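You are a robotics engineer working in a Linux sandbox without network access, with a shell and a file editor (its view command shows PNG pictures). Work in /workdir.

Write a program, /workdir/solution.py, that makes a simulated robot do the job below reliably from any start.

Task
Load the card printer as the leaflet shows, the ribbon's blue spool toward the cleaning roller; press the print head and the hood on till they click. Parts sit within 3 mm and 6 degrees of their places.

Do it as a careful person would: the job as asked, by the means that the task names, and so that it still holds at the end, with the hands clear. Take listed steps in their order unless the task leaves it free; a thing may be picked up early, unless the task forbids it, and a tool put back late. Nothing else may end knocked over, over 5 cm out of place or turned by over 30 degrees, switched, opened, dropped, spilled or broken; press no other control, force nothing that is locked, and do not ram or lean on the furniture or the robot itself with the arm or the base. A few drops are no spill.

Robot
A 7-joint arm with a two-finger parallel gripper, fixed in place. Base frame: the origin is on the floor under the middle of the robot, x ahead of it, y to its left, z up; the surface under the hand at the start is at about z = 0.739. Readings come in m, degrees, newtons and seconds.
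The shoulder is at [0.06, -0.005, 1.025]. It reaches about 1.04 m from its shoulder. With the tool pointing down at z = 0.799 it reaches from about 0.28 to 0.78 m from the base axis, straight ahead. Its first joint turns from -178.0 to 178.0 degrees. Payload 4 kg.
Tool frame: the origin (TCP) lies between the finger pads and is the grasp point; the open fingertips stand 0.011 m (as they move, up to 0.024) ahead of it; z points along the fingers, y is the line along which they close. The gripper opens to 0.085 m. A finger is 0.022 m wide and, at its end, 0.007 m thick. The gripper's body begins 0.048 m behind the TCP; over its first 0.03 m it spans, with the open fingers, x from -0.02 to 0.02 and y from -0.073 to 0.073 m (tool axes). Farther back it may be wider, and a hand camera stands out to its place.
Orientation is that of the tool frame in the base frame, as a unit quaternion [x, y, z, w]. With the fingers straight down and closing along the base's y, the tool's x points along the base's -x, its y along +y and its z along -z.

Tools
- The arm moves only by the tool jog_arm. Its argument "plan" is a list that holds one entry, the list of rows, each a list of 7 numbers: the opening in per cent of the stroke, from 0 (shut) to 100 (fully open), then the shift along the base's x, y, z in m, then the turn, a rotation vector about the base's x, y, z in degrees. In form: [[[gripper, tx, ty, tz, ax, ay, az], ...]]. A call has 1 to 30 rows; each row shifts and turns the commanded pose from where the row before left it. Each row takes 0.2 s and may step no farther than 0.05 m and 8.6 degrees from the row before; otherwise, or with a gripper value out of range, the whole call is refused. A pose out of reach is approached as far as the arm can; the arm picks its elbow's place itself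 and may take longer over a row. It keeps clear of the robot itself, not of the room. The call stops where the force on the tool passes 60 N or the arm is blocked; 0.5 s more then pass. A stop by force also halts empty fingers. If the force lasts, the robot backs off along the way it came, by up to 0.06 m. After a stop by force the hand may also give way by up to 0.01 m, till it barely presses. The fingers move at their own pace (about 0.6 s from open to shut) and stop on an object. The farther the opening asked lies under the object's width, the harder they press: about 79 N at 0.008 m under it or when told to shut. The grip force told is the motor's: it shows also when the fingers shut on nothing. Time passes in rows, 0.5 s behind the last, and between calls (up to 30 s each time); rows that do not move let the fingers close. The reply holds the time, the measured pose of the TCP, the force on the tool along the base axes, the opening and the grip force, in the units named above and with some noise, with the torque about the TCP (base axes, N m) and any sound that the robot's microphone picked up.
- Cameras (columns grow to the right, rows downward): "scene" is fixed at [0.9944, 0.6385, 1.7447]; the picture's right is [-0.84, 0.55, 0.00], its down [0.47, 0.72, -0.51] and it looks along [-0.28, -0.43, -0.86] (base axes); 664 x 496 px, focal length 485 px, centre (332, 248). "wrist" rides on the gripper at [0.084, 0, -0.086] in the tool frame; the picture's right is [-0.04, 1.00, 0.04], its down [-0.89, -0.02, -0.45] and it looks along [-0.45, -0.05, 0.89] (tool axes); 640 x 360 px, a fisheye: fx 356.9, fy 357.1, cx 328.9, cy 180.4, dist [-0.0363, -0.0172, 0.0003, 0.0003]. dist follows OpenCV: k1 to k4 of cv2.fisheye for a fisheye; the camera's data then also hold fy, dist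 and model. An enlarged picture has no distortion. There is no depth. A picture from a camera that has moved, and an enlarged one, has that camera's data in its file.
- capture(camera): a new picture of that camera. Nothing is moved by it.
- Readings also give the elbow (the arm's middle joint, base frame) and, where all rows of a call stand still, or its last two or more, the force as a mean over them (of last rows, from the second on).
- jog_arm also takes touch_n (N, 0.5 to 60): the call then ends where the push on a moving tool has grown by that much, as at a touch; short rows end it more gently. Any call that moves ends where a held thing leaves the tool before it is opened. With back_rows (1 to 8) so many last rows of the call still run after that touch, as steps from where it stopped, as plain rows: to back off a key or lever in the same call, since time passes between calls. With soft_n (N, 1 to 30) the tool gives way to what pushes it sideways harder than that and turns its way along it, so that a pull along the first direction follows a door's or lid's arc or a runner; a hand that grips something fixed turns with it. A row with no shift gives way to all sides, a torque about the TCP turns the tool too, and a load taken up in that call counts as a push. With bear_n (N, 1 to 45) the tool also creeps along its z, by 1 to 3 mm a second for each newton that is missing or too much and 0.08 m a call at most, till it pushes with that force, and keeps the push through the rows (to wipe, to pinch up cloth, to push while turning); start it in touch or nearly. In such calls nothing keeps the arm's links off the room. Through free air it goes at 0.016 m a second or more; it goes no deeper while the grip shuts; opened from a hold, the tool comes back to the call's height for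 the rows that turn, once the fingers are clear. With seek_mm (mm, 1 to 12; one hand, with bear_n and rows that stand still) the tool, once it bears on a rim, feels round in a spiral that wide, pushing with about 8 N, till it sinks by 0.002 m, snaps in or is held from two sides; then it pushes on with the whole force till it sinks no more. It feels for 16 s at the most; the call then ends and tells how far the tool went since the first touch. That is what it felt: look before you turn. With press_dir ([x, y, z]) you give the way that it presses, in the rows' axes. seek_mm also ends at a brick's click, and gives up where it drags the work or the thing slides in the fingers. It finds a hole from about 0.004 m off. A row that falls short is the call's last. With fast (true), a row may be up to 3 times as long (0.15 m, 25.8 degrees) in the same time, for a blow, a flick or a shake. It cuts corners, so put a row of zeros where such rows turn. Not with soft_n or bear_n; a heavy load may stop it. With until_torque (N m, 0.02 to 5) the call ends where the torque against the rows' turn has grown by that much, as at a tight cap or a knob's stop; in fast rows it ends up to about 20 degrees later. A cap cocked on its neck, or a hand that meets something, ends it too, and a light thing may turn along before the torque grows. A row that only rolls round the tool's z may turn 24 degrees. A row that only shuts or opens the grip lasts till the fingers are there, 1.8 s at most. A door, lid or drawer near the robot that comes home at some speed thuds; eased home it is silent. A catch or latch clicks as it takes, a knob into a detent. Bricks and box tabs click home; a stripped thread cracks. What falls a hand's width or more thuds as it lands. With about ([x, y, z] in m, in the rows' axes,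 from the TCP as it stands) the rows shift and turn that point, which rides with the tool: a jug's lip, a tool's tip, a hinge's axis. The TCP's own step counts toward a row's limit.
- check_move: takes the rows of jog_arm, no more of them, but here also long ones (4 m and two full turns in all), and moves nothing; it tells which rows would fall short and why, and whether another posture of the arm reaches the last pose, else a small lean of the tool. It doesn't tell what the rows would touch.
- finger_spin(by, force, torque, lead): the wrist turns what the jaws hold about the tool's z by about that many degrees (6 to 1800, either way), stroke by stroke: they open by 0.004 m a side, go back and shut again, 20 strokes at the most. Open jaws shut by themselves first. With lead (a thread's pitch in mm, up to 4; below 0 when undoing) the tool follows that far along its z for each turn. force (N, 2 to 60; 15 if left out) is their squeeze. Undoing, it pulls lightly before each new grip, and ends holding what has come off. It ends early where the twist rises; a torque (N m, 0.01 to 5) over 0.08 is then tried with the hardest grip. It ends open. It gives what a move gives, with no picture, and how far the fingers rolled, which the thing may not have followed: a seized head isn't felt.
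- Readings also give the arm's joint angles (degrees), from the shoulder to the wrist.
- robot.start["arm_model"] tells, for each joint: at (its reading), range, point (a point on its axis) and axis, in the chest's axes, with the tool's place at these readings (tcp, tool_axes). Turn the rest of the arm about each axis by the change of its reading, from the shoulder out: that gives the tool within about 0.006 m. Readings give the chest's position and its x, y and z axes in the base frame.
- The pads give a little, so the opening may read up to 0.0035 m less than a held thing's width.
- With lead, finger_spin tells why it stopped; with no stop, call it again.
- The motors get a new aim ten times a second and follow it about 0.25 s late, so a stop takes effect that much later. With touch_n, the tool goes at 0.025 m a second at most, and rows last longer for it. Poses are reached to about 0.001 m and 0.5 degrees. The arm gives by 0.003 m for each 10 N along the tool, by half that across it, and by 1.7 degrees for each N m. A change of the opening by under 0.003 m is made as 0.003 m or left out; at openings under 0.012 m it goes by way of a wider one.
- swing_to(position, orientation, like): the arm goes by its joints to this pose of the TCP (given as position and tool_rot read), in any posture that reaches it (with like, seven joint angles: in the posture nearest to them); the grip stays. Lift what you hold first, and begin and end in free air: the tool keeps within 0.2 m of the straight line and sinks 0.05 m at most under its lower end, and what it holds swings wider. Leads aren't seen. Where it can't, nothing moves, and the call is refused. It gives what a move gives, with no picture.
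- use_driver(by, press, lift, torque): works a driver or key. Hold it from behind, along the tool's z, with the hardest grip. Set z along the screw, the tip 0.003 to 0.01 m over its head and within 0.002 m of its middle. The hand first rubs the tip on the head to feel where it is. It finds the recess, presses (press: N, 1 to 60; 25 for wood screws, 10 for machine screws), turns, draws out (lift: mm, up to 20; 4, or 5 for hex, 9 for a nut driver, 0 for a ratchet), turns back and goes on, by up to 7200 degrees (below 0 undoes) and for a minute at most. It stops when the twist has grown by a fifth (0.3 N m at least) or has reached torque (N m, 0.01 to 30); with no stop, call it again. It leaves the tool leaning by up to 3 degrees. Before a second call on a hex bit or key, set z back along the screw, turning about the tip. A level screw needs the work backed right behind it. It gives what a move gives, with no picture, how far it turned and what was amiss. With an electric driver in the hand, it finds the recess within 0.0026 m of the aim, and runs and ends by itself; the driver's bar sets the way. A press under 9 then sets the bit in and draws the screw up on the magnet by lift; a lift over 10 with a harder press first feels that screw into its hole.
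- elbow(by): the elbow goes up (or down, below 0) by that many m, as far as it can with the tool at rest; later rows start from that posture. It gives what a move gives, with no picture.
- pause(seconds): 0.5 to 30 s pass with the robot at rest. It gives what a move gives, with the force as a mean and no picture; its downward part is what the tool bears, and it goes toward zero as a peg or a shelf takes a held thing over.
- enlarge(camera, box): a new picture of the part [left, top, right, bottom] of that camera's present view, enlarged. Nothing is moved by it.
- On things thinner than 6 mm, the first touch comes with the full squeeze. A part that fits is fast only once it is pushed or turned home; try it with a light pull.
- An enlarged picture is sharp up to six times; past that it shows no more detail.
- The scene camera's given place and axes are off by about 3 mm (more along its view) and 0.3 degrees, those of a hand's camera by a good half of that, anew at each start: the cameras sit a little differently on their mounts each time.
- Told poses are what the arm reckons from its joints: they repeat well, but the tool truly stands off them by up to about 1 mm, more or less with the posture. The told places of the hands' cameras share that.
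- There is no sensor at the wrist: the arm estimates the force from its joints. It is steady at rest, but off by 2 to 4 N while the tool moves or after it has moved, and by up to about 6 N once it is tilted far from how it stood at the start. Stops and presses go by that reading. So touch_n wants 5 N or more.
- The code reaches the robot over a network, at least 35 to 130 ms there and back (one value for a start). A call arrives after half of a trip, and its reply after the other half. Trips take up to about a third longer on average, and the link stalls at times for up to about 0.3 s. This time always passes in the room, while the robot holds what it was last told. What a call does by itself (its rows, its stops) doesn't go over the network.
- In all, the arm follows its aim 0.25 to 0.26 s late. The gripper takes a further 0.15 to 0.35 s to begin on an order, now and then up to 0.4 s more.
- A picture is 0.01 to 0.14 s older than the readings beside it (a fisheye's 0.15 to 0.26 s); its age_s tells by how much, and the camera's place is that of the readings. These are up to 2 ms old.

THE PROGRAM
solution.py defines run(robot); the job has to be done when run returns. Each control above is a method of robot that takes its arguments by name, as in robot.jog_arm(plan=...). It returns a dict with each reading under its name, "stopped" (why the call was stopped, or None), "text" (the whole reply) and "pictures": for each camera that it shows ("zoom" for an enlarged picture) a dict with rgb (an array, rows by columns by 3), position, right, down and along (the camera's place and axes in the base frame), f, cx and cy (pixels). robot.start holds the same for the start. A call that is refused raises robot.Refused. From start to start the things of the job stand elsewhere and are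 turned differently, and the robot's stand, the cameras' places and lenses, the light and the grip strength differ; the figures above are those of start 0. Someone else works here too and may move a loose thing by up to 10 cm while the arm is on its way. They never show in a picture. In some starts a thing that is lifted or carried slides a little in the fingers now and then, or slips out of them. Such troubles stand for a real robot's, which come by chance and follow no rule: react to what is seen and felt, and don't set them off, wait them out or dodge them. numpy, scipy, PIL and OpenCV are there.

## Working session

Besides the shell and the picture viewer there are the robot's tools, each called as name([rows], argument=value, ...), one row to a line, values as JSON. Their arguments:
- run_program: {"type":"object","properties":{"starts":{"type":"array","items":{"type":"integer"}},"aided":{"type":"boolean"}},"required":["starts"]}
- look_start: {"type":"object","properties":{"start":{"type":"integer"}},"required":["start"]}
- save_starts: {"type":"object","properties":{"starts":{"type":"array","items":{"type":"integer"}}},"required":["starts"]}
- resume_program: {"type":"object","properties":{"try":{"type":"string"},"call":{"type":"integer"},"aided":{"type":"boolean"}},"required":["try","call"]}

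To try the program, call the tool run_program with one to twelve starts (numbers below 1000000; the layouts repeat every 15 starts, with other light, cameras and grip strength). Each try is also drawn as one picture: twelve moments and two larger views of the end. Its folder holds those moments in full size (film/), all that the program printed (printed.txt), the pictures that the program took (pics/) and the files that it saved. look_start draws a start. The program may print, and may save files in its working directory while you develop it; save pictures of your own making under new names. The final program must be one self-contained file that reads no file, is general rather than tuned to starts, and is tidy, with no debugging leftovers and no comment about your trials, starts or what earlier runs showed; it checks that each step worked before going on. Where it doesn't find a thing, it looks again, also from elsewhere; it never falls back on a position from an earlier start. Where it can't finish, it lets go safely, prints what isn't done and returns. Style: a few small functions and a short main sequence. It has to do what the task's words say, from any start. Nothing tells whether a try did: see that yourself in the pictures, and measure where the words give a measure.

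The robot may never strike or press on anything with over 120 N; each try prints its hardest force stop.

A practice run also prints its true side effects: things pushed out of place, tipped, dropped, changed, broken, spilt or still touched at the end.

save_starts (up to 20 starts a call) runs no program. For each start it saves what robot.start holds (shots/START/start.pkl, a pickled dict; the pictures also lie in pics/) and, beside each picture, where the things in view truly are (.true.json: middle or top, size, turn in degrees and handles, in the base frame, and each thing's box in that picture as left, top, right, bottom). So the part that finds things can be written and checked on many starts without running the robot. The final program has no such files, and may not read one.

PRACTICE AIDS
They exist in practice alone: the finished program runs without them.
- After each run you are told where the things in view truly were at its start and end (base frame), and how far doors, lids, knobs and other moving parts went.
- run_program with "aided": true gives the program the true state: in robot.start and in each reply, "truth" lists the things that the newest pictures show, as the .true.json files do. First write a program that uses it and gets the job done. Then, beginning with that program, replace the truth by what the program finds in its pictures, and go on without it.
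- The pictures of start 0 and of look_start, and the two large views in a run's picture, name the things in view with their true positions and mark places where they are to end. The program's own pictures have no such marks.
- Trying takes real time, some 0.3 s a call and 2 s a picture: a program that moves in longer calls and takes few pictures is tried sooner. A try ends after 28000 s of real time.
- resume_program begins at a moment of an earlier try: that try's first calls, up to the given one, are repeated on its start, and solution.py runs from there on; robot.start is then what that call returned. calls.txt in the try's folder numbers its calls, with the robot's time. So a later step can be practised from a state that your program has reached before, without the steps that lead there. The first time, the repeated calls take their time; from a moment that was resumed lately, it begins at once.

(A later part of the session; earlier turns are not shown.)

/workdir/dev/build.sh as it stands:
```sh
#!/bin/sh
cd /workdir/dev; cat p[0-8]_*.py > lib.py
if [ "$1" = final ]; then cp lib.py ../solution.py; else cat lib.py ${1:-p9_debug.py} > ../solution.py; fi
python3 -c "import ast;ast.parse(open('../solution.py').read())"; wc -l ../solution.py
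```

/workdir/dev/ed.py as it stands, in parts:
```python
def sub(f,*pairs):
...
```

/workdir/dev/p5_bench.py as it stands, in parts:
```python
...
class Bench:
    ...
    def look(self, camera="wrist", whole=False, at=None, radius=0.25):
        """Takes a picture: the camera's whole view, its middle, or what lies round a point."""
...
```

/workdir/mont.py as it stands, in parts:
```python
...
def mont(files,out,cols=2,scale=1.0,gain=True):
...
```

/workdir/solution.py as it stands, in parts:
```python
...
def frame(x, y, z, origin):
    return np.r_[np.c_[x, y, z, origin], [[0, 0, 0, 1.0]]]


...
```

```bash
cd /workdir/dev && cat p3_vision.py p4_arm.py
```

```text
# ---------------------------------------------------------------- seeing

# Mean and spread of each paint's lightness, red less green and blue less green, relative to the table.
TINTS = np.array([
    [(-0.05, 0.0, 0.0), (0.3, 0.016, 0.02)], [(0.35, 0.04, 0.04), (0.25, 0.02, 0.022)],
    [(-0.8, 0.03, 0.06), (0.35, 0.03, 0.04)], [(-0.55, -0.19, -0.1), (0.35, 0.06, 0.06)],
    [(-0.55, -0.07, 0.28), (0.4, 0.06, 0.08)], [(-0.4, 0.3, 0.2), (0.4, 0.09, 0.06)],
    [(-0.8, -0.16, 0.15), (0.4, 0.08, 0.05)], [(-0.25, 0.27, -0.13), (0.3, 0.07, 0.06)],
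    [(0.05, 0.035, 0.035), (0.5, 0.02, 0.028)], [(-0.55, 0.005, 0.09), (0.35, 0.022, 0.03)],
    [(-0.28, 0.13, -0.06), (0.3, 0.04, 0.04)]], np.float32)

# Leeway of a fit: shifts (m), turns (degrees) and growth.
FIXED = np.full(7, 1e-7)
SLIDING = np.array([0.02, 0.02, 0.0005, 0.3, 0.3, 10, 1e-7])
UNSIZED = np.array([0.02, 0.02, 0.01, 0.02, 0.02, 10, 0.05])
FREE = np.array([0.005, 0.005, 0.005, 5, 5, 5, 1e-7])
MOUNT_ERROR = {"wrist": np.repeat([0.002, 0.2], 3), "scene": np.repeat([0.005, 0.4], 3)}
ARM_ERROR = {"wrist": np.repeat([0.0006, 0.06], 3)}


class View:
    """An undistorted picture with its camera's place."""

    def __init__(self, camera, picture, mount, hand, table_colour):
        self.camera, self.mount, self.hand, self.table_colour = camera, mount, hand, table_colour
        self.told = frame(picture["right"], picture["down"], picture["along"], picture["position"])
        self.focal, self.centre = picture["f"], np.array([picture["cx"], picture["cy"]]) - 0.5
        self.image = cv2.GaussianBlur(picture["rgb"].astype(np.float32), (0, 0), 0.9)
        self.size = np.array(self.image.shape[1::-1])

    @property
    def pose(self):
        return self.told @ self.mount

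    @property
    def eye(self):
        return self.pose[:3, 3]

    def project(self, points):
        local = apply(inv(self.pose), points)
        return local[..., :2] / np.maximum(local[..., 2:], 1e-4) * self.focal + self.centre

    def frames(self, pixels):
        return ((pixels > 3) & (pixels < self.size - 4)).all(-1)

    def shows(self, points, things):
        shown = self.frames(self.project(points))
        for thing in (*things, self.hand):
            shown[shown] = ~thing.hides(points[shown], self.eye)
        return shown

    def cells(self, pixels):
        """Rows and columns of the picture at these pixels."""
        whole = np.clip(pixels + 0.5, 0, self.size - 1).astype(int)
        return whole[..., 1], whole[..., 0]

    @cached_property
    def paints(self):
        """For each paint, a map of how well the pixels suit it, from 0 to 1."""
        red, green, blue = np.moveaxis(self.image / self.table_colour, -1, 0)
        total = red + green + blue + 0.15
        tint = np.stack([np.log(total / 3.15), (red - green) / total, (blue - green) / total], -1)
        odds = np.array([np.exp(-0.5 * (((tint - mean) / width) ** 2).sum(-1)) / width.prod() for mean, width in TINTS])
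        maps = odds / (odds + odds[TABLE] + 30)
        maps[TABLE] = odds[TABLE] / (odds[TABLE] + odds[1:].max(0) + 30)
        return maps

    def suits(self, paints, points):
        return self.paints[(paints, *self.cells(self.project(points)))]

    def outline(self, thing, others):
        """The thing's edge samples that this view should show."""
        edges = thing.shape.edges
        facing = np.einsum("ik,ijk->ij", thing.inward(self.eye) - edges[:, 0], edges[:, 2:])
        edges = edges[((edges[:, 2] * edges[:, 3]).sum(1) < 0.8) | (facing.prod(1) < 0)]
        return edges[self.shows(thing.outward(edges[:, 0]), [thing, *others])]

    def match(self, thing, edges, reach):
        """Looks across each edge for a step of colour: its direction, offset, strength and the span searched."""
        points = thing.outward(edges[:, 0])
        pixels = self.project(points)
        along = unit(self.project(thing.outward(edges[:, 0] + MM * edges[:, 1])) - pixels)
        across = along[:, ::-1] * (1, -1)
        span = max(2.0, reach * self.focal / np.median(norm(points - self.eye, axis=1)))
        offsets = np.arange(-round(2 * span) - 2, round(2 * span) + 3) / 2
        lines = pixels[:, None] + offsets[:, None] * across[:, None]
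        colours = np.mean([cv2.remap(self.image, (lines + side * along[:, None]).astype(np.float32), None,
                                     cv2.INTER_LINEAR, borderMode=cv2.BORDER_REPLICATE) for side in range(-2, 3)], 0)
        slope = norm(colours[:, 2:] - colours[:, :-2], axis=2)
        before, here, after = slope[:, :-2], slope[:, 1:-1], slope[:, 2:]
        peaks = here * ((here >= before) & (here > after))
        best = np.arange(len(edges)), (np.sqrt(peaks) * np.exp(-(offsets[2:-2] / span) ** 2)).argmax(1)
        fraction = (before - after)[best] / np.minimum((before - 2 * here + after)[best], -1e-6)
        return across, offsets[2:-2][best[1]] + np.clip(fraction, -1, 1) / 4, np.clip((peaks[best] - 2) / 4, 0, 1), span


def fit(leeways, views, others=(), reaches=(5, 4, 3, 2, 1.5, 1, 1), sway=None):
    """Moves things, each within its leeway, till their edges lie on those of the pictures.

    The cameras named in sway may move as well; the views keep that correction.
    """
    first, sway = list(leeways), sway or {}
    things, mounts = first, [view.mount for view in views]
    widths = np.concatenate([*leeways.values(), *sway.values()])
    columns = {camera: 7 * len(first) + 6 * i + np.arange(6) for i, camera in enumerate(sway)}
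    steps = np.zeros(len(widths))
    for count, reach in enumerate(reaches):
        if count % 3 == 0:
            outlines = [(i, view, view.outline(thing, [*others, *things[:i], *things[i + 1:]]))
                        for i, thing in enumerate(things) for view in views]
        stiffness, pull = np.diag(widths ** -2), -steps / widths ** 2
        for i, view, edges in outlines:
            if not len(edges):
                continue
            across, offsets, strengths, span = view.match(things[i], edges, reach * MM)
            points = things[i].outward(edges[:, 0])
            local, arms = apply(inv(view.pose), points), points - things[i].pose[:3, 3]
            gain = np.c_[across, -(across * local[:, :2]).sum(1) / local[:, 2]] * view.focal / local[:, 2:]
            base_gain = gain @ view.pose[:3, :3].T
            rates = np.zeros((len(edges), len(widths)))
            rates[:, 7 * i:7 * i + 7] = np.c_[base_gain, np.radians(np.cross(arms, base_gain)), (base_gain * arms).sum(1)]
            if view.camera in sway:
                rates[:, columns[view.camera]] = -np.c_[gain, np.radians(np.cross(local, gain))]
            weights = 0.1 * strengths / (1 + (3 * offsets / span) ** 2)
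            stiffness += rates.T @ (rates * weights[:, None])
            pull += rates.T @ (weights * offsets)
        steps += np.linalg.solve(stiffness, pull)
        things = [thing.stepped(steps[7 * i:7 * i + 7]) for i, thing in enumerate(first)]
        for view, mount in zip(views, mounts):
            if view.camera in sway:
                view.mount = mount @ nudge(steps[columns[view.camera]])
    return things


def likeness(thing, views, others=()):
    """How well the pictures bear out the thing's edges and colours at this place, from 0 to 1."""
    edges, colours = [np.zeros(10)], [np.zeros(5)]
    for view in views:
        outline = view.outline(thing, others)
        if len(outline):
            _, offsets, strengths, span = view.match(thing, outline, MM)
            edges.append(strengths * (abs(offsets) < 0.6 * span))
        points = thing.outward(thing.shape.skin[:800])
        shown = view.shows(points, [thing, *others]) & (thing.shape.normals[:800] @ thing.pose[2, :3] > 0.3)
        colours.append(view.suits(thing.shape.paints[:800][shown], points[shown]))
    return np.concatenate(edges).mean() * np.concatenate(colours).mean()


def grid(middle, half_x, half_y, spacing):
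    xs, ys = (np.arange(-half, half + spacing / 2, spacing) for half in (half_x, half_y))
    return middle + np.array(list(product(xs, ys, [0.0])))


def stencil(thing):
    """Points on top of a thing with their paints, and points on the surface round it."""
    skin = thing.outward(thing.shape.skin)
    top = (thing.shape.normals @ thing.pose[2, :3] > 0.3) & ~thing.hides(skin, thing.middle + UP)
    flat = skin * (1, 1, 0)
    ring = flat + unit(flat - thing.middle * (1, 1, 0)) * (0.005 + thing.radius / 8)
    ring = ring[~thing.hides(flat + 0.6 * (ring - flat), thing.middle + 10 * UP)]
    return skin[top][:70], thing.shape.paints[top][:70], ring[:30]


def guesses(thing, attitude, spots, views, others, count):
    """The places at which the thing's colours fit best, if it rests in this attitude on one of the spots."""
    model = thing.resting(attitude, (0, 0, 0))
    top, paints, ring = stencil(model)
    main = np.bincount(paints).argmax()
    yaws = np.arange(0, 360, np.clip(0.6 / thing.radius, 5, 12))
    scores = np.zeros((len(views), len(spots), len(yaws)))
    for view, table in zip(views, scores):
        core = spots[:, None] + model.middle + (top[:12] - model.middle) * (0.3, 0.3, 1)
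        likely = np.max([view.suits(paint, core) for paint in set(paints)], 0).mean(1) > 0.35
        likely[likely] = view.shows(core[likely].mean(1), others)
        for i, yaw in enumerate(yaws):
            inside, outside = (spots[likely, None] + apply(turn(z=yaw), points) for points in (top, ring))
            table[likely, i] = view.suits(paints, inside).mean(1) * (1 - 0.5 * view.suits(main, outside).mean(1))
    scores = scores.max(0) + scores.mean(0) / 2
    found = []
    while len(found) < count and scores.max() > 0.35:
        spot, yaw = np.unravel_index(scores.argmax(), scores.shape)
        found.append(model.at(shift(*spots[spot]) @ turn(z=yaws[yaw]) @ model.pose))
        alike = abs((yaws - yaws[yaw] + 180) % 360 - 180) < 25
        scores[np.ix_(norm(spots - spots[spot], axis=1) < thing.radius / 3, alike)] = 0
        scores[norm(spots - spots[spot], axis=1) < thing.radius] *= 0.93
    return found


def best_fit(candidates, leeway, views, others, reaches=(7, 5, 4, 3, 2, 1.5, 1, 1)):
    """Fits each candidate; gives the best likeness and the thing that has it."""
    fitted = [fit({thing: leeway}, views, others, reaches)[0] for thing in candidates]
    return max(((likeness(thing, views, others), thing) for thing in fitted), key=lambda entry: entry[0], default=(0, None))


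# ---------------------------------------------------------------- the arm

STROKE = 85
LINK_RADIUS = 0.052


class Arm:
    """The robot's kinematics and its plain moves."""

    def __init__(self, robot):
        self.robot, self.reading, self.opening = robot, robot.start, STROKE
        model = robot.start["arm_model"]
        self.chest = frame(*robot.start["chest axes"], robot.start["chest position"])
        self.zero, self.pivots, self.axes, self.limits = (np.array(model[key]) for key in ("at", "point", "axis", "range"))
        self.home = frame(*model["tool_axes"], model["tcp"])
        (self.shoulder, elbow, wrist), tool = self.skeleton(np.zeros(7))
        self.shoulder[:2] = apply(self.chest, self.pivots[0])[:2]
        self.upper, self.fore, self.hand = np.diff([self.shoulder[2], elbow[2], wrist[2], tool[2, 3]])

    @property
    def tool(self):
        return frame(*Rotation.from_quat(self.reading["tool_rot"]).as_matrix().T, self.reading["position"])

    @property
    def joints(self):
        return np.array(self.reading["joint angles"])

    @property
    def gap(self):
        return float(np.clip(self.reading["finger_gap"] / MM, 0, STROKE))

    def skeleton(self, joints):
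        """Shoulder, elbow and wrist, and the tool's pose."""
        chain, pivots = self.chest, []
        for pivot, axis, angle in zip(self.pivots, self.axes, joints - self.zero):
            pivots.append(apply(chain, pivot))
            chain = chain @ shift(*pivot) @ turn(*unit(axis) * angle) @ shift(*-pivot)
        return np.array(pivots[1::2]), chain @ self.home

    def postures(self, tools):
        """Joint angles with the elbow straight up for a stack of tool poses; NaN where out of reach."""
        x, y, z = (tools[:, :3, 3] - self.hand * tools[:, :3, 2] - self.shoulder).T
        heading, out = np.arctan2(y, x), np.hypot(x, y)
        with np.errstate(invalid="ignore"):
            bend = np.arccos((out ** 2 + z ** 2 - self.upper ** 2 - self.fore ** 2) / (2 * self.upper * self.fore))
        lean = np.arctan2(out, z) - np.arctan2(self.fore * np.sin(bend), self.upper + self.fore * np.cos(bend))
        forearm = Rotation.from_euler("ZY", np.nan_to_num(np.c_[heading, lean + bend])).as_matrix()
        wrist = forearm.transpose(0, 2, 1) @ tools[:, :3, :3] * (-1, -1, 1)
        sign = np.where(wrist[:, 0, 2] < 0, -1, 1)
        twist = -np.arctan2(sign * wrist[:, 1, 2], sign * wrist[:, 0, 2])
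        roll = -np.arctan2(sign * wrist[:, 2, 1], -sign * wrist[:, 2, 0])
        return np.degrees(np.c_[heading, lean, 0 * bend, bend, twist, sign * np.arccos(wrist[:, 2, 2].clip(-1, 1)), roll])

    def strain(self, tools):
        """A cost for nearing the joints' ends; infinite where a pose can't be taken."""
        joints = self.postures(tools)
        room = np.minimum(joints - self.limits[:, 0], self.limits[:, 1] - joints)
        cost = (np.maximum(np.array([20, 20, 20, 45, 20, 15, 25]) - room, 0) ** 2).sum(1) / 15
        return np.where((room > 5).all(1), cost, np.inf)

    def swing(self, joints):
        """Goes to a posture by the joints; False if the move was stopped."""
        tool = self.skeleton(joints)[1]
        self.reading = self.robot.swing_to(position=tool[:3, 3].tolist(), like=joints.tolist(),
                                           orientation=Rotation.from_matrix(tool[:3, :3]).as_quat().tolist())
        return not self.reading["stopped"]

    def jog(self, steps, **options):
        rows = [[100 * self.opening / STROKE, *map(float, step)] for step in steps]
        self.reading = self.robot.jog_arm(plan=[rows], **options)
        return not self.reading["stopped"]

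    def glide(self, goal, speed=0.06, **options):
        """Goes straight to a pose at about that speed (m/s); False if the move was stopped."""
        way, rotation = difference(self.tool, goal)
        count = int(np.clip(np.ceil(max(norm(way) / (0.2 * speed), norm(rotation) / 4)), 1, 28))
        return self.jog([np.r_[way, rotation] / count] * count + [np.zeros(6)] * 2, **options)

    def rise(self, height, **options):
        return self.glide(shift(z=height) @ self.tool, **options)

    def set_jaws(self, opening):
        self.opening = float(np.clip(opening, 0, STROKE))
        self.settle()

    def settle(self):
        self.jog([np.zeros(6)] * 3)
```

```bash
cd /workdir/dev && cat p5_bench.py p9_debug.py chk.py ed.py u.py col.py
```

```text
# ---------------------------------------------------------------- the bench: what stands where, and ways round it

SEEN = 0.3


@lru_cache(maxsize=None)
def hand_points(gap):
    """Points over the hand, and the clearance that each of them needs."""
    shape = hand_shape(gap)
    sharp = shape.edges[(shape.edges[:, 2] * shape.edges[:, 3]).sum(1) < 0.8, 0]
    points = np.r_[shape.corners, sharp[::2], shape.skin[:250]]
    return points, np.clip((fingertip(gap) * MM - points[:, 2] - 0.03) / 8, 1.2 * MM, 8 * MM)


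class Bench:
    def __init__(self, robot):
        self.robot, self.arm = robot, Arm(robot)
        self.shapes = {name: Shape(pieces) for name, pieces in PIECES.items()}
        self.mounts = {"wrist": np.eye(4), "scene": np.eye(4)}
        self.table_colours, self.things, self.overview = {}, {}, []
        self.table, self.scale = 0.739, 0.98
        self.lengthwise, self.ends = np.array([0, 1, 0]), np.array([-1.0, 1.0])
        self.camera = inv(self.arm.tool) @ camera_pose(robot.start["pictures"]["wrist"])

    def besides(self, *names):
        return [thing for name, thing in self.things.items() if name not in names]

    def inside(self, points):
        """How far points lie within the table's ends."""
        along = points @ self.lengthwise
        return np.minimum(along - self.ends[0], self.ends[1] - along)

    def spots(self, spacing):
        spots = grid(np.array([0.62, 0, self.table]), 0.42, 1.0, spacing)
        return spots[self.inside(spots) > 0]

    def seat(self, name, way_round=0):
        x, z = np.multiply(PARTS[name].seat, MM * self.scale)
        return self.things["printer"].pose @ shift(x, 0, z) @ turn(z=way_round)

    def look(self, camera="wrist", whole=False, at=None, radius=0.25):
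        """Takes a picture: the camera's whole view, its middle, or what lies round a point."""
        start = self.robot.start["pictures"][camera]
        size = np.array(start["rgb"].shape[1::-1])
        if whole:
            middle, half = size / 2, size / 2
        elif at is None:
            middle, half = np.array([start["cx"], start["cy"]]), start["f"] * np.array([0.68, 0.38])
        else:
            middle = View(camera, start, self.mounts[camera], None, None).project(at)
            half = radius * start["f"] / norm(at - start["position"]) * size / size[1]
        half = np.minimum(half, size / 2)
        middle = np.clip(middle, half, size - half)
        reply = self.robot.enlarge(camera=camera, box=[int(edge) for edge in (*(middle - half), *(middle + half))])
        hand = Thing("hand", hand_shape(round(self.arm.gap)), self.arm.tool)
        view = View(camera, reply["pictures"]["zoom"], self.mounts[camera], hand, self.table_colours.get(camera))
        if view.table_colour is None:
            pixels = view.project(grid(np.array([0.65, 0.05, self.table]), 0.25, 0.45, 0.01))
            colours = view.image[view.cells(pixels[view.frames(pixels)])]
            greenness = colours[:, 1] / (colours.sum(1) + 30)
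            view.table_colour = self.table_colours[camera] = np.median(colours[greenness > np.percentile(greenness, 40)], 0)
        return view

    def slack(self, joints, opening, obstacles, load=None):
        """The least room to spare round the arm, the hand and a load, whose pose is in the tool frame."""
        (shoulder, elbow, wrist), tool = self.arm.skeleton(joints)
        points, needs = hand_points(round(opening))
        links = np.r_[spread(shoulder, elbow, 0.015), spread(elbow, wrist, 0.015), spread(wrist, wrist + 0.11 * tool[:3, 2], 0.015)]
        points, needs = np.r_[apply(tool, points), links], np.r_[needs, np.full(len(links), LINK_RADIUS)]
        if load:
            carried = apply(tool, load.outward(np.r_[load.shape.skin[:150], load.shape.edges[::8, 0]]))
            points, needs = np.r_[points, carried], np.r_[needs, np.zeros(len(carried))]
        distances = np.min([points[:, 2] - self.table, self.inside(points) - 0.03,
                            *(thing.distance(points) for thing in obstacles)], 0)
        return (distances - needs).min()

    def slack_at(self, tool, opening, obstacles, load=None):
        if np.isinf(self.arm.strain(tool[None])[0]):
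            return -np.inf
        return self.slack(self.arm.postures(tool[None])[0], opening, obstacles, load)

    def route(self, start, end, load):
        """Postures from start to end, with the shoulder raised no more than it takes to clear everything."""
        obstacles = self.besides(load.name if load else None)

        def slack(joints):
            return self.slack(joints, max(self.arm.gap, self.arm.opening), obstacles, load)

        def clear(a, b, wanted):
            return all(slack(joints) > wanted for joints in spread(a, b, 3))

        at_start, at_end = slack(start) - 2 * MM, slack(end) - 2 * MM
        lifts = sorted(product((0, 6, 12, 20, 30, 42), repeat=2), key=sum)
        for wanted, (first, last) in product((0.025, 0.01, 0.0), lifts):
            a, b = start - first * np.eye(7)[1], end - last * np.eye(7)[1]
            if clear(a, b, wanted) and clear(start, a, min(wanted, at_start)) and clear(b, end, min(wanted, at_end)):
                pieces = int(abs(b[0] - a[0]) // 50) + 1
                return [a] * (first > 0) + list(np.linspace(a, b, pieces + 1)[1:]) + [end] * (last > 0)
        raise Setback("there is no clear way for the arm")

    def travel(self, tool, load=None):
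        for joints in self.route(self.arm.joints, self.arm.postures(tool[None])[0], load):
            if not self.arm.swing(joints):
                raise Setback(f"the arm was stopped on its way: {self.arm.reading['stopped']}")
        self.arm.settle()

    def look_down_on(self, point, distance, heading=0, slant=(0, 0), lowest=0.0):
        """Looks at a point with the hand's camera, as nearly as possible with that heading and slant (degrees)."""
        outward = np.degrees(np.arctan2(point[1], point[0]))
        options = np.array(list(product(range(-180, 180, 15), range(-45, 46, 15), range(-45, 46, 15), (0, 0.06, 0.12))))
        tools = np.array([shift(*point) @ turn(z=outward) @ turn(x + slant[0], y + slant[1]) @ shift(z=distance + extra)
                          @ turn(z=heading + yaw - 90) @ turn(x=180) @ inv(self.camera) for yaw, x, y, extra in options])
        costs = self.arm.strain(tools) + norm(options * (0.3, 1, 1, 150), axis=1)
        for i in np.argsort(costs)[:np.isfinite(costs).sum()]:
            if tools[i, 2, 3] > lowest and self.slack_at(tools[i], STROKE, self.besides()) > 0.02:
                self.travel(tools[i])
                return self.look()
        raise Setback("there is no place to look from")

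    def find_ends(self):
        """Finds the table's two ends, beyond which a wall may stand, from high over its near side."""
        self.arm.rise(max(0.0, 1.13 - self.arm.tool[2, 3]), speed=0.15)
        self.travel(shift(0.6, self.arm.tool[1, 3] / 2, 1.17) @ turn(y=-17) @ turn(x=180))
        view = self.look(whole=True)
        spots = grid(np.array([0.62, 0, self.table]), 0.25, 1.05, 0.005)
        spots = spots[view.shows(spots, [])]
        votes, found = view.suits(TABLE, spots) - 0.4, []
        for yaw in np.arange(-15, 15.1, 0.5):
            lengthwise = turn(z=yaw)[:3, 1]
            order = np.argsort(spots @ lengthwise)
            tally = np.cumsum(votes[order])
            found.append((np.ptp(tally), lengthwise, spots[order[[tally.argmin(), tally.argmax()]]] @ lengthwise))
        _, self.lengthwise, self.ends = max(found, key=lambda entry: entry[0])

    def scan(self, count=3, heading=0):
        """Pictures of the whole table from high above it."""
        ys = np.linspace(*np.clip(self.ends + (0.3, -0.3), -0.55, 0.55), count)
        self.overview = [self.look_down_on(np.array([0.58, y, self.table]), 0.52, heading, lowest=1.1)
                         for y in sorted(ys, reverse=bool(self.arm.tool[1, 3] > ys.mean()))]
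        return self.overview

    def search(self, name, views, spots=None, attitudes=None):
        """Looks for a thing of known size on the table and notes its place; False if it isn't seen."""
        thing, others = Thing(name, self.shapes[name], np.eye(4), self.scale), self.besides(name)
        spots = self.spots(0.006) if spots is None else spots
        spots = spots[np.all([other.distance(spots + 0.01 * UP, 0.01) > 0 for other in others], 0)]
        candidates = [guess for attitude in attitudes or ATTITUDES.get(name, [np.eye(4)])
                      for guess in guesses(thing, attitude, spots, views, others, 6)]
        score, found = best_fit(candidates, SLIDING, views, others)
        if score > SEEN:
            self.things[name] = found
        return score > SEEN

    def search_unsized(self, name, views, scales):
        others = self.besides(name)
        candidates = [guess for scale in scales for guess in
                      guesses(Thing(name, self.shapes[name], np.eye(4), scale), np.eye(4), self.spots(0.012), views, others, 2)]
        score, found = best_fit(candidates, UNSIZED, views, others, (20, 15, 12, 9, 7, 5, 3, 2, 1))
        if score > SEEN:
            self.things[name] = found
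        return score > SEEN

    def calibrate(self):
        """Measures the printer from several sides, and with it the table's height and the cameras' true places."""
        printer = self.things["printer"]
        deck = printer.outward(np.array([-0.03, 0, 0.088]))
        views = [self.look_down_on(deck, 0.27, heading, slant) for heading, slant in
                 ((-140, (0, 0)), (-70, (20, -15)), (0, (0, 15)), (0, (0, -25)), (70, (-20, -15)), (140, (0, 0)))]
        fit({printer: FIXED}, [self.printer_view], self.besides("printer"), (12, 9, 6, 4, 3, 2), {"scene": MOUNT_ERROR["scene"]})
        views.append(self.printer_view)
        printer, = fit({printer: UNSIZED}, views, self.besides("printer"), (8, 6, 4, 3, 2, 1.5, 1, 1, 1), MOUNT_ERROR)
        self.things["printer"], self.scale, self.table = printer, printer.scale, printer.pose[2, 3]
        self.mounts = {view.camera: view.mount for view in views}
        for view in self.overview:
            view.mount = self.mounts[view.camera]

    def survey(self):
        self.find_ends()
        for count, heading in ((3, 0), (4, 60), (4, -60)):
            views = self.scan(count, heading) + [self.look("scene", whole=True)]
            if self.search_unsized("printer", views, (0.94, 1.01)) and self.search_unsized("leaflet", views, (1.0, 1.07, 1.14)):
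                break
        else:
            raise Setback("the printer or the leaflet is not to be seen")
        self.printer_view = self.look("scene", self.things["printer"].middle, 0.22)
        self.calibrate()
        for name in ("hood", "ribbon cassette", "card catcher", "cleaning roller", "card stack", "print head", "head rest", "card weight"):
            self.search(name, self.overview)


ATTITUDES = {"print head": [turn(y=-88), np.eye(4)], "head rest": [np.eye(4), turn(y=90), turn(x=90)]}


import time, pickle, json, traceback
np.set_printoptions(precision=2, suppress=True, linewidth=170)
def run(robot):
    b = Bench(robot)
    views = []
    look = b.look
    def spy(*a, **k):
        v = look(*a, **k); views.append((v.camera, v.hand.pose, b.arm.gap, b.arm.reading['joint angles'], b.arm.reading['elbow'])); return v
    b.look = spy
    swing = b.arm.swing
    def sw(j):
        ok = swing(j); log.append(('swing', j, b.arm.joints - j, b.arm.reading['t'])); return ok
    b.arm.swing = sw
    log = []
    try:
        b.survey()
    except Exception:
        traceback.print_exc()
    pickle.dump(dict(views=views, log=log, things={n: (t.pose, t.scale) for n, t in b.things.items()}, mounts=b.mounts), open('log.pkl', 'wb'))
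    print(len(b.things), round(time.process_time()), b.ends, b.lengthwise)
from col import *
import sys
for r in sys.argv[1:]:
    d=pickle.load(open(r+'/log.pkl','rb')); s=int(r.split('start')[1].strip('/'))
    out=[]
    for n in PIECES:
        T=truepose(s,n,False)
        if n not in d['things']: out.append(f'{n[-6:]} MISSING'); continue
        if T is None: continue
        P,k=d['things'][n]; c=np.array([0,0,HT[n]*k/2e3]); e=(apply(P,c)-apply(T,c))*1e3
        a=min(norm(difference(T@turn(z=f)@turn(x=g),P)[1]) for f in ((0,180) if n not in('printer','ribbon cassette','leaflet') else (0,)) for g in ((0,180) if n=='head rest' else (0,)))
        out.append(f"{n[-6:]} {norm(e[:2]):.1f}/{e[2]:.1f}/{a:.0f}"+(f" k{k*413-LAY[s%15]['card printer']['size'][0]*1e3:.1f}" if n=='printer' else ''))
    print(s,' | '.join(out),(d['mounts']['wrist'][:3,3]*1e3).round(1))
def sub(f,*pairs):
    s=open('/workdir/dev/'+f).read()
    for a,b in zip(pairs[::2],pairs[1::2]):
        if isinstance(a,tuple):
            i=s.index(a[0]); j=s.index(a[1],i+1) if a[1] else len(s); s=s[:i]+b+s[j:]
        else:
            assert s.count(a)==1,(s.count(a),a); s=s.replace(a,b)
    open('/workdir/dev/'+f,'w').write(s)
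import numpy as np,cv2,pickle,json,sys
sys.path.insert(0,'/workdir')
from scipy.spatial.transform import Rotation as Rot
from mont import mont
np.set_printoptions(precision=4,suppress=True,linewidth=170)
def pose(R,p):
    T=np.eye(4);T[:3,:3]=R;T[:3,3]=p;return T
def rz(d): return Rot.from_euler('z',d,degrees=True).as_matrix()
def cam(p): return pose(np.c_[p['right'],p['down'],p['along']],p['position'])
def proj(p,X):
    c=(X-p['position'])@np.c_[p['right'],p['down'],p['along']]
    return c[...,:2]/c[...,2:]*p['f']+[p['cx'],p['cy']]
def ortho(p,T,xr,yr,res=.25,grid=10):
    xs=np.arange(xr[0],xr[1],res);ys=np.arange(yr[1],yr[0],-res)
    X=np.stack([*np.meshgrid(xs,ys),np.zeros((len(ys),len(xs)))],-1)/1000@T[:3,:3].T+T[:3,3]
    uv=(proj(p,X)-.5).astype(np.float32)
    im=cv2.remap(p['rgb'][...,::-1],uv[...,0],uv[...,1],cv2.INTER_CUBIC)
    im=np.clip((im/np.percentile(im,99.5))**.6*255,0,255).astype(np.uint8)
    for x in range(int(np.ceil(xr[0]/grid))*grid,xr[1],grid):
        for y in range(int(np.ceil(yr[0]/grid))*grid,yr[1],grid):
            cv2.circle(im,(int((x-xr[0])/res),int((yr[1]-y)/res)),1,(0,0,255),-1)
        cv2.putText(im,str(x),(int((x-xr[0])/res)-12,12),0,.35,(0,0,255),1)
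    for y in range(int(np.ceil(yr[0]/grid))*grid,yr[1],grid): cv2.putText(im,str(y),(2,int((yr[1]-y)/res)+4),0,.35,(0,0,255),1)
    return im
LAY={int(k):v for k,v in json.load(open('/workdir/dev/layouts.json')).items()}
from u import *
for f in ('p0_head','p1_geometry','p2_things'): exec(open(f+'.py').read())
import glob
NAME={'printer':'card printer','leaflet':'card printer leaflet','head rest':'print head rest','hood':'printer hood','card stack':'blank card stack'}
HT={'printer':95,'leaflet':248,'head rest':18,'cleaning roller':50,'ribbon cassette':66,'print head':55,'hood':58,'card stack':38,'card weight':28,'card catcher':36}
def truepose(s,n,scaled=True,t=None):
    L=LAY[s%15]; t=t or L.get(NAME.get(n,n))
    if t is None: return None
    k=t['size'][0]/.392 if n=='leaflet' else L['card printer']['size'][0]/.413
    return shift(*t['centre'])@turn(z=t['yaw'])@turn(y=-t['tilt'])@shift(z=-HT[n]*k/2e3)@np.diag([k,k,k,1] if scaled else [1,1,1,1])
if __name__=='__main__':
    S={n:Shape(p,1,.003 if n not in('printer','leaflet') else .007) for n,p in PIECES.items()}
    st,log=pickle.load(open('../runs/005_start6/log.pkl','rb'))
    print([tuple(np.percentile(l['pic']['rgb'].reshape(-1,3),95,axis=0).astype(int).tolist()) for l in log[::3]])
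    rows=[];ims=[]
    for f in sorted(glob.glob('../shots/*/start.pkl')):
        s=int(f.split('/')[2]); p=pickle.load(open(f,'rb'))['pictures']['scene']; im=cv2.GaussianBlur(p['rgb'].astype(np.float32),(0,0),.8)
        d={}
        P={n:truepose(s,n) for n in S}; vis=p['rgb'][...,::-1].copy()
        for n,sh in S.items():
            T=P[n]
            if T is None: continue
            e=apply(inv(T),p['position']); ok=~sh.hides(sh.skin,e)&((sh.normals@T[2,:3])>.7*(n!='leaflet'))
            if n!='printer': ok&=~S['printer'].hides(apply(inv(P['printer'])@T,sh.skin),apply(inv(P['printer']),p['position']))
            uv=proj(p,apply(T,sh.skin)).astype(int); ok&=(uv>0).all(1)&(uv<[663,495]).all(1)
            for k in set(sh.paints[ok]):
                m=ok&(sh.paints==k)
                if m.sum()>15: d[n,k]=np.median(im[uv[m,1],uv[m,0]],0)
            if n=='leaflet':
                for q in proj(p,apply(T,sh.edges[:,0])).astype(int): cv2.circle(vis,tuple(q),0,(0,0,255),-1)
                if s in(4,9,11): ims.append(vis[:300,300:])
        g=np.array(list(product(np.arange(.4,.9,.02),np.arange(-.4,.5,.02),[.74]))); uv=proj(p,g).astype(int); uv=uv[(uv>0).all(1)&(uv<[663,495]).all(1)]
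        d['table',0]=np.median(im[uv[:,1],uv[:,0]],0); rows.append(d)
    for ref in (('table',0),('printer',1)):
        print(ref,np.min([d[ref] for d in rows],0),np.max([d[ref] for d in rows],0))
        for key in sorted({k for d in rows for k in d},key=lambda k:k[1]):
            c=np.array([d[key]/d[ref] for d in rows if key in d]); t=c.sum(1)+.15
            F=np.c_[np.log(t/3.15),(c[:,0]-c[:,1])/t,(c[:,2]-c[:,1])/t]
            print('  ',key[0].ljust(16),key[1],len(c),F.mean(0).round(2),F.std(0).round(3))
    mont(ims,'/tmp/a.png',3,1.5)
```

```bash
cd /workdir/dev && python3 - <<'E'
from ed import sub
sub('p3_vision.py','class View:','''def camera_pose(picture):
    return frame(picture["right"], picture["down"], picture["along"], picture["position"])


class View:''','self.told = frame(picture["right"], picture["down"], picture["along"], picture["position"])','self.told = camera_pose(picture)')
sub('p5_bench.py','self.look("scene", self.things["printer"].middle, 0.22)','self.look("scene", at=self.things["printer"].middle, radius=0.22)')
E
./build.sh; python3 -m pyflakes ../solution.py 2>&1 | head; python3 -c "import pylint" 2>&1 | tail -1
cat > lint.py <<'E'
import ast,builtins,sys,symtable
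src=open('/workdir/solution.py').read()
top=symtable.symtable(src,'s','exec')
g={s.get_name() for s in top.get_symbols() if s.is_assigned() or s.is_imported() or s.is_namespace()}
used=set()
def walk(t):
    for s in t.get_symbols():
        if s.is_referenced() and (s.is_global()):
            used.add(s.get_name())
            if s.get_name() not in g and not hasattr(builtins,s.get_name()): print('UNDEFINED',s.get_name(),'in',t.get_name())
    for c in t.get_children(): walk(c)
walk(top)
print('unused globals:',sorted(g-used-{'run'}))
tree=ast.parse(src)
attrs={n.attr for n in ast.walk(tree) if isinstance(n,ast.Attribute) and isinstance(n.ctx,ast.Load)}
print('unused methods:',[f.name for c in ast.walk(tree) if isinstance(c,ast.ClassDef) for f in c.body if isinstance(f,ast.FunctionDef) and f.name not in attrs and not f.name.startswith('__')])
E
python3 lint.py
```

```text
801 ../solution.py
python3.13: No module named pyflakes
ModuleNotFoundError: No module named 'pylint'
unused globals: ['ARM_ERROR', 'FREE', 'json']
unused methods: ['set_jaws']
```

run_program(starts=[10])

```text
start 10: the program ran to its end; ended at 76 s after 40 calls; force stops 0; side effects: none; picture: runs/009_start10/film.png
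truly, at the start (base frame, m): cleaning roller middle [0.516, 0.036, 0.76], turned -122.0 degrees; ribbon cassette middle [0.72, 0.749, 0.769], turned 80.0 degrees; blank card stack middle [0.643, -0.138, 0.754], turned 144.0 degrees; card weight middle [0.708, 0.594, 0.749], turned -132.0 degrees; card catcher middle [0.507, 0.236, 0.753], turned 60.0 degrees; print head middle [0.417, -0.12, 0.744], turned 10.0 degrees; printer hood middle [0.42, 0.532, 0.764], turned -109.0 degrees; card printer leaflet middle [0.346, 0.174, 0.862], turned 86.0 degrees; card printer middle [0.699, 0.266, 0.783], turned 64.0 degrees; print head rest middle [0.523, -0.077, 0.744], turned 92.0 degrees
truly, at the end (base frame, m): cleaning roller middle [0.516, 0.036, 0.76], turned -122.0 degrees; ribbon cassette middle [0.72, 0.749, 0.769], turned 80.0 degrees; blank card stack middle [0.643, -0.138, 0.754], turned 144.0 degrees; card weight middle [0.708, 0.594, 0.749], turned -132.0 degrees; card catcher middle [0.507, 0.236, 0.753], turned 60.0 degrees; print head middle [0.417, -0.12, 0.744], turned 10.0 degrees; printer hood middle [0.42, 0.532, 0.764], turned -109.0 degrees
Traceback (most recent call last):
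  File "solution.py", line 797, in run
    b.survey()
    ~~~~~~~~^^
  File "solution.py", line 772, in survey
    raise Setback("the printer or the leaflet is not to be seen")
<run_path>.Setback: the printer or the leaflet is not to be seen
0 28 [-0.26  0.97] [0.09 1.   0.  ]
```

```bash
cd /workdir/dev && ls ../runs/009_start10/pics; cat ../runs/009_start10/calls.txt | head -50; python3 -c "
from u import *
import glob
f=sorted(glob.glob('../runs/009_start10/pics/*zoom.png'))
mont(f[:6],'/tmp/a.png',3,0.7,1.5)"; cat fit2.py | head -20; cat ../mont.py
```

```text
000_scene.json
000_scene.png
000_wrist.json
000_wrist.png
005_zoom.json
005_zoom.png
008_zoom.json
008_zoom.png
012_zoom.json
012_zoom.png
015_zoom.json
015_zoom.png
016_zoom.json
016_zoom.png
020_zoom.json
020_zoom.png
023_zoom.json
023_zoom.png
027_zoom.json
027_zoom.png
030_zoom.json
030_zoom.png
031_zoom.json
031_zoom.png
035_zoom.json
035_zoom.png
038_zoom.json
038_zoom.png
042_zoom.json
042_zoom.png
045_zoom.json
045_zoom.png
047_zoom.json
047_zoom.png
1 1.3 s jog_arm
2 9.9 s swing_to
3 11.1 s jog_arm
4 11.2 s enlarge
5 13.6 s swing_to
6 14.8 s jog_arm
7 14.9 s enlarge
8 17.1 s swing_to
9 18.3 s jog_arm
10 18.4 s enlarge
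11 20.7 s swing_to
12 21.9 s jog_arm
13 22.0 s enlarge
14 22.1 s enlarge
15 34.4 s swing_to
16 35.6 s jog_arm
17 35.7 s enlarge
18 38.1 s swing_to
19 39.3 s jog_arm
20 39.4 s enlarge
21 41.5 s swing_to
22 42.7 s jog_arm
23 42.8 s enlarge
24 44.8 s swing_to
25 46.0 s jog_arm
26 46.0 s enlarge
27 46.1 s enlarge
28 64.6 s swing_to
29 65.8 s jog_arm
30 65.9 s enlarge
31 67.7 s swing_to
32 69.0 s jog_arm
33 69.1 s enlarge
34 71.1 s swing_to
35 72.3 s jog_arm
36 72.4 s enlarge
37 74.9 s swing_to
38 76.1 s jog_arm
39 76.2 s enlarge
40 76.3 s enlarge
from dimfit import *
st,log=pickle.load(open('../runs/005_start6/log.pkl','rb'))
TP,corr=pickle.load(open('/tmp/corr6.pkl','rb'))
def load(f):
    p=json.load(open(f+'.json')); p={k:np.array(v) if isinstance(v,list) else v for k,v in p.items()}; p['rgb']=cv2.imread(f+'.png')[...,::-1].copy(); return p
def roller(X,Y,z0,z1,leg,tx,ty,H,rc,rr): return box(GREEN,X,Y,(z0,z1))+pair(GREEN,X,(leg,Y),(0,z0))+box(GREEN,tx,ty,(z1,H))+drum(METAL,np.array((rc,0)),rr,(-leg,leg),1)
def cassette(X,Y,w,h,b0,b1,bz0,bz1,t0,t1,ty,H,ax,az,ar,ar2,ay,cx,cz,cr,cr2,rz,r0,r1,r2):
    return pair(DARK,X,(w,Y),(0,h))+box(DARK,(b0,b1),w,(bz0,bz1))+box(DARK,(t0,t1),ty,(bz1,H))+drum(PINK,np.array((az,ax)),ar,(-ay,ay),1)+drum(BLUE,np.array((az,ax)),ar2,(ay,w),1)+drum(BLUE,np.array((az,ax)),ar2,(-ay,-w),1)+drum(DARK,np.array((cz,cx)),cr,(-ay,ay),1)+drum(WHITE,np.array((cz,cx)),cr2,(ay,w),1)+drum(WHITE,np.array((cz,cx)),cr2,(-ay,-w),1)+box(PINK,(r0,r1),ay,(rz-.5,rz))+box(CYAN,(r1,r2),ay,(rz-.5,rz))
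def head(X,Y,z0,z1,bx,by,tx,ty,H): return box(METAL,X,Y,(z0,z1))+box(METAL,bx,by,(0,z0))+box(ORANGE,tx,ty,(z1,H))
def hood(X,Y,h,tx,ty,H): return box(SLATE,X,Y,(0,h))+box(SLATE,tx,ty,(h,H))
def weight(X,Y,h,r,H): return box(METAL,X,Y,(0,h))+drum(DARK,np.zeros(2),r,(h,H),2)
def catcher(X,Y,x,y,h,H): return pair(BLUE,X,(y,Y),(0,H))+box(BLUE,(x,X),y,(0,H))+box(BLUE,(-x,-X),y,(0,H))+box(BLUE,x,y,(0,h))
jobs=[('cleaning roller',roller,dict(X=12,Y=40,z0=28,z1=32,leg=36,tx=6,ty=16,H=50,rc=14,rr=10),(18,19,20),11,50),
('ribbon cassette',cassette,dict(X=62,Y=44,w=41,h=36,b0=-17,b1=-5,bz0=26,bz1=36,t0=-17,t1=-5,ty=16,H=66,ax=-40,az=20,ar=17,ar2=18,ay=30,cx=46,cz=20,cr=10,cr2=12,rz=4,r0=-10,r1=8,r2=26),(28,29,16,17),12,66),
('print head',head,dict(X=9,Y=55,z0=26,z1=34,bx=7,by=32,tx=6,ty=14,H=55),(21,23,4,7),9,55),
('printer hood',hood,dict(X=91,Y=66,h=36,tx=25,ty=6,H=58),(26,27),15,58),
('card weight',weight,dict(X=42.5,Y=26.8,h=5,r=10,H=28),(30,31,12),14,28),
('card catcher',catcher,dict(X=46,Y=30,x=43,y=27,h=3,H=36),(24,25,17),13,36)]
ims=[]
for name,b,d,ids,z,H in jobs:
import sys,cv2,numpy as np
def mont(files,out,cols=2,scale=1.0,gain=True):
    ims=[]
    for f in files:
        im=cv2.imread(f) if isinstance(f,str) else f
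        if gain:
            p=np.percentile(im,99.5); im=np.clip((im/p)**0.75*255,0,255).astype(np.uint8)
        if scale!=1: im=cv2.resize(im,None,fx=scale,fy=scale,interpolation=cv2.INTER_CUBIC if scale>1 else cv2.INTER_AREA)
        if isinstance(f,str): cv2.putText(im,f[-32:],(4,14),0,0.45,(0,255,255),1)
        ims.append(im)
    h=max(i.shape[0] for i in ims); w=max(i.shape[1] for i in ims)
    rows=(len(ims)+cols-1)//cols
    M=np.zeros((rows*h,cols*w,3),np.uint8)
    for k,i in enumerate(ims): M[k//cols*h:k//cols*h+i.shape[0],k%cols*w:k%cols*w+i.shape[1]]=i
    cv2.imwrite(out,M)
if __name__=='__main__':
    mont(sys.argv[4:],sys.argv[1],int(sys.argv[2]),float(sys.argv[3]))
```

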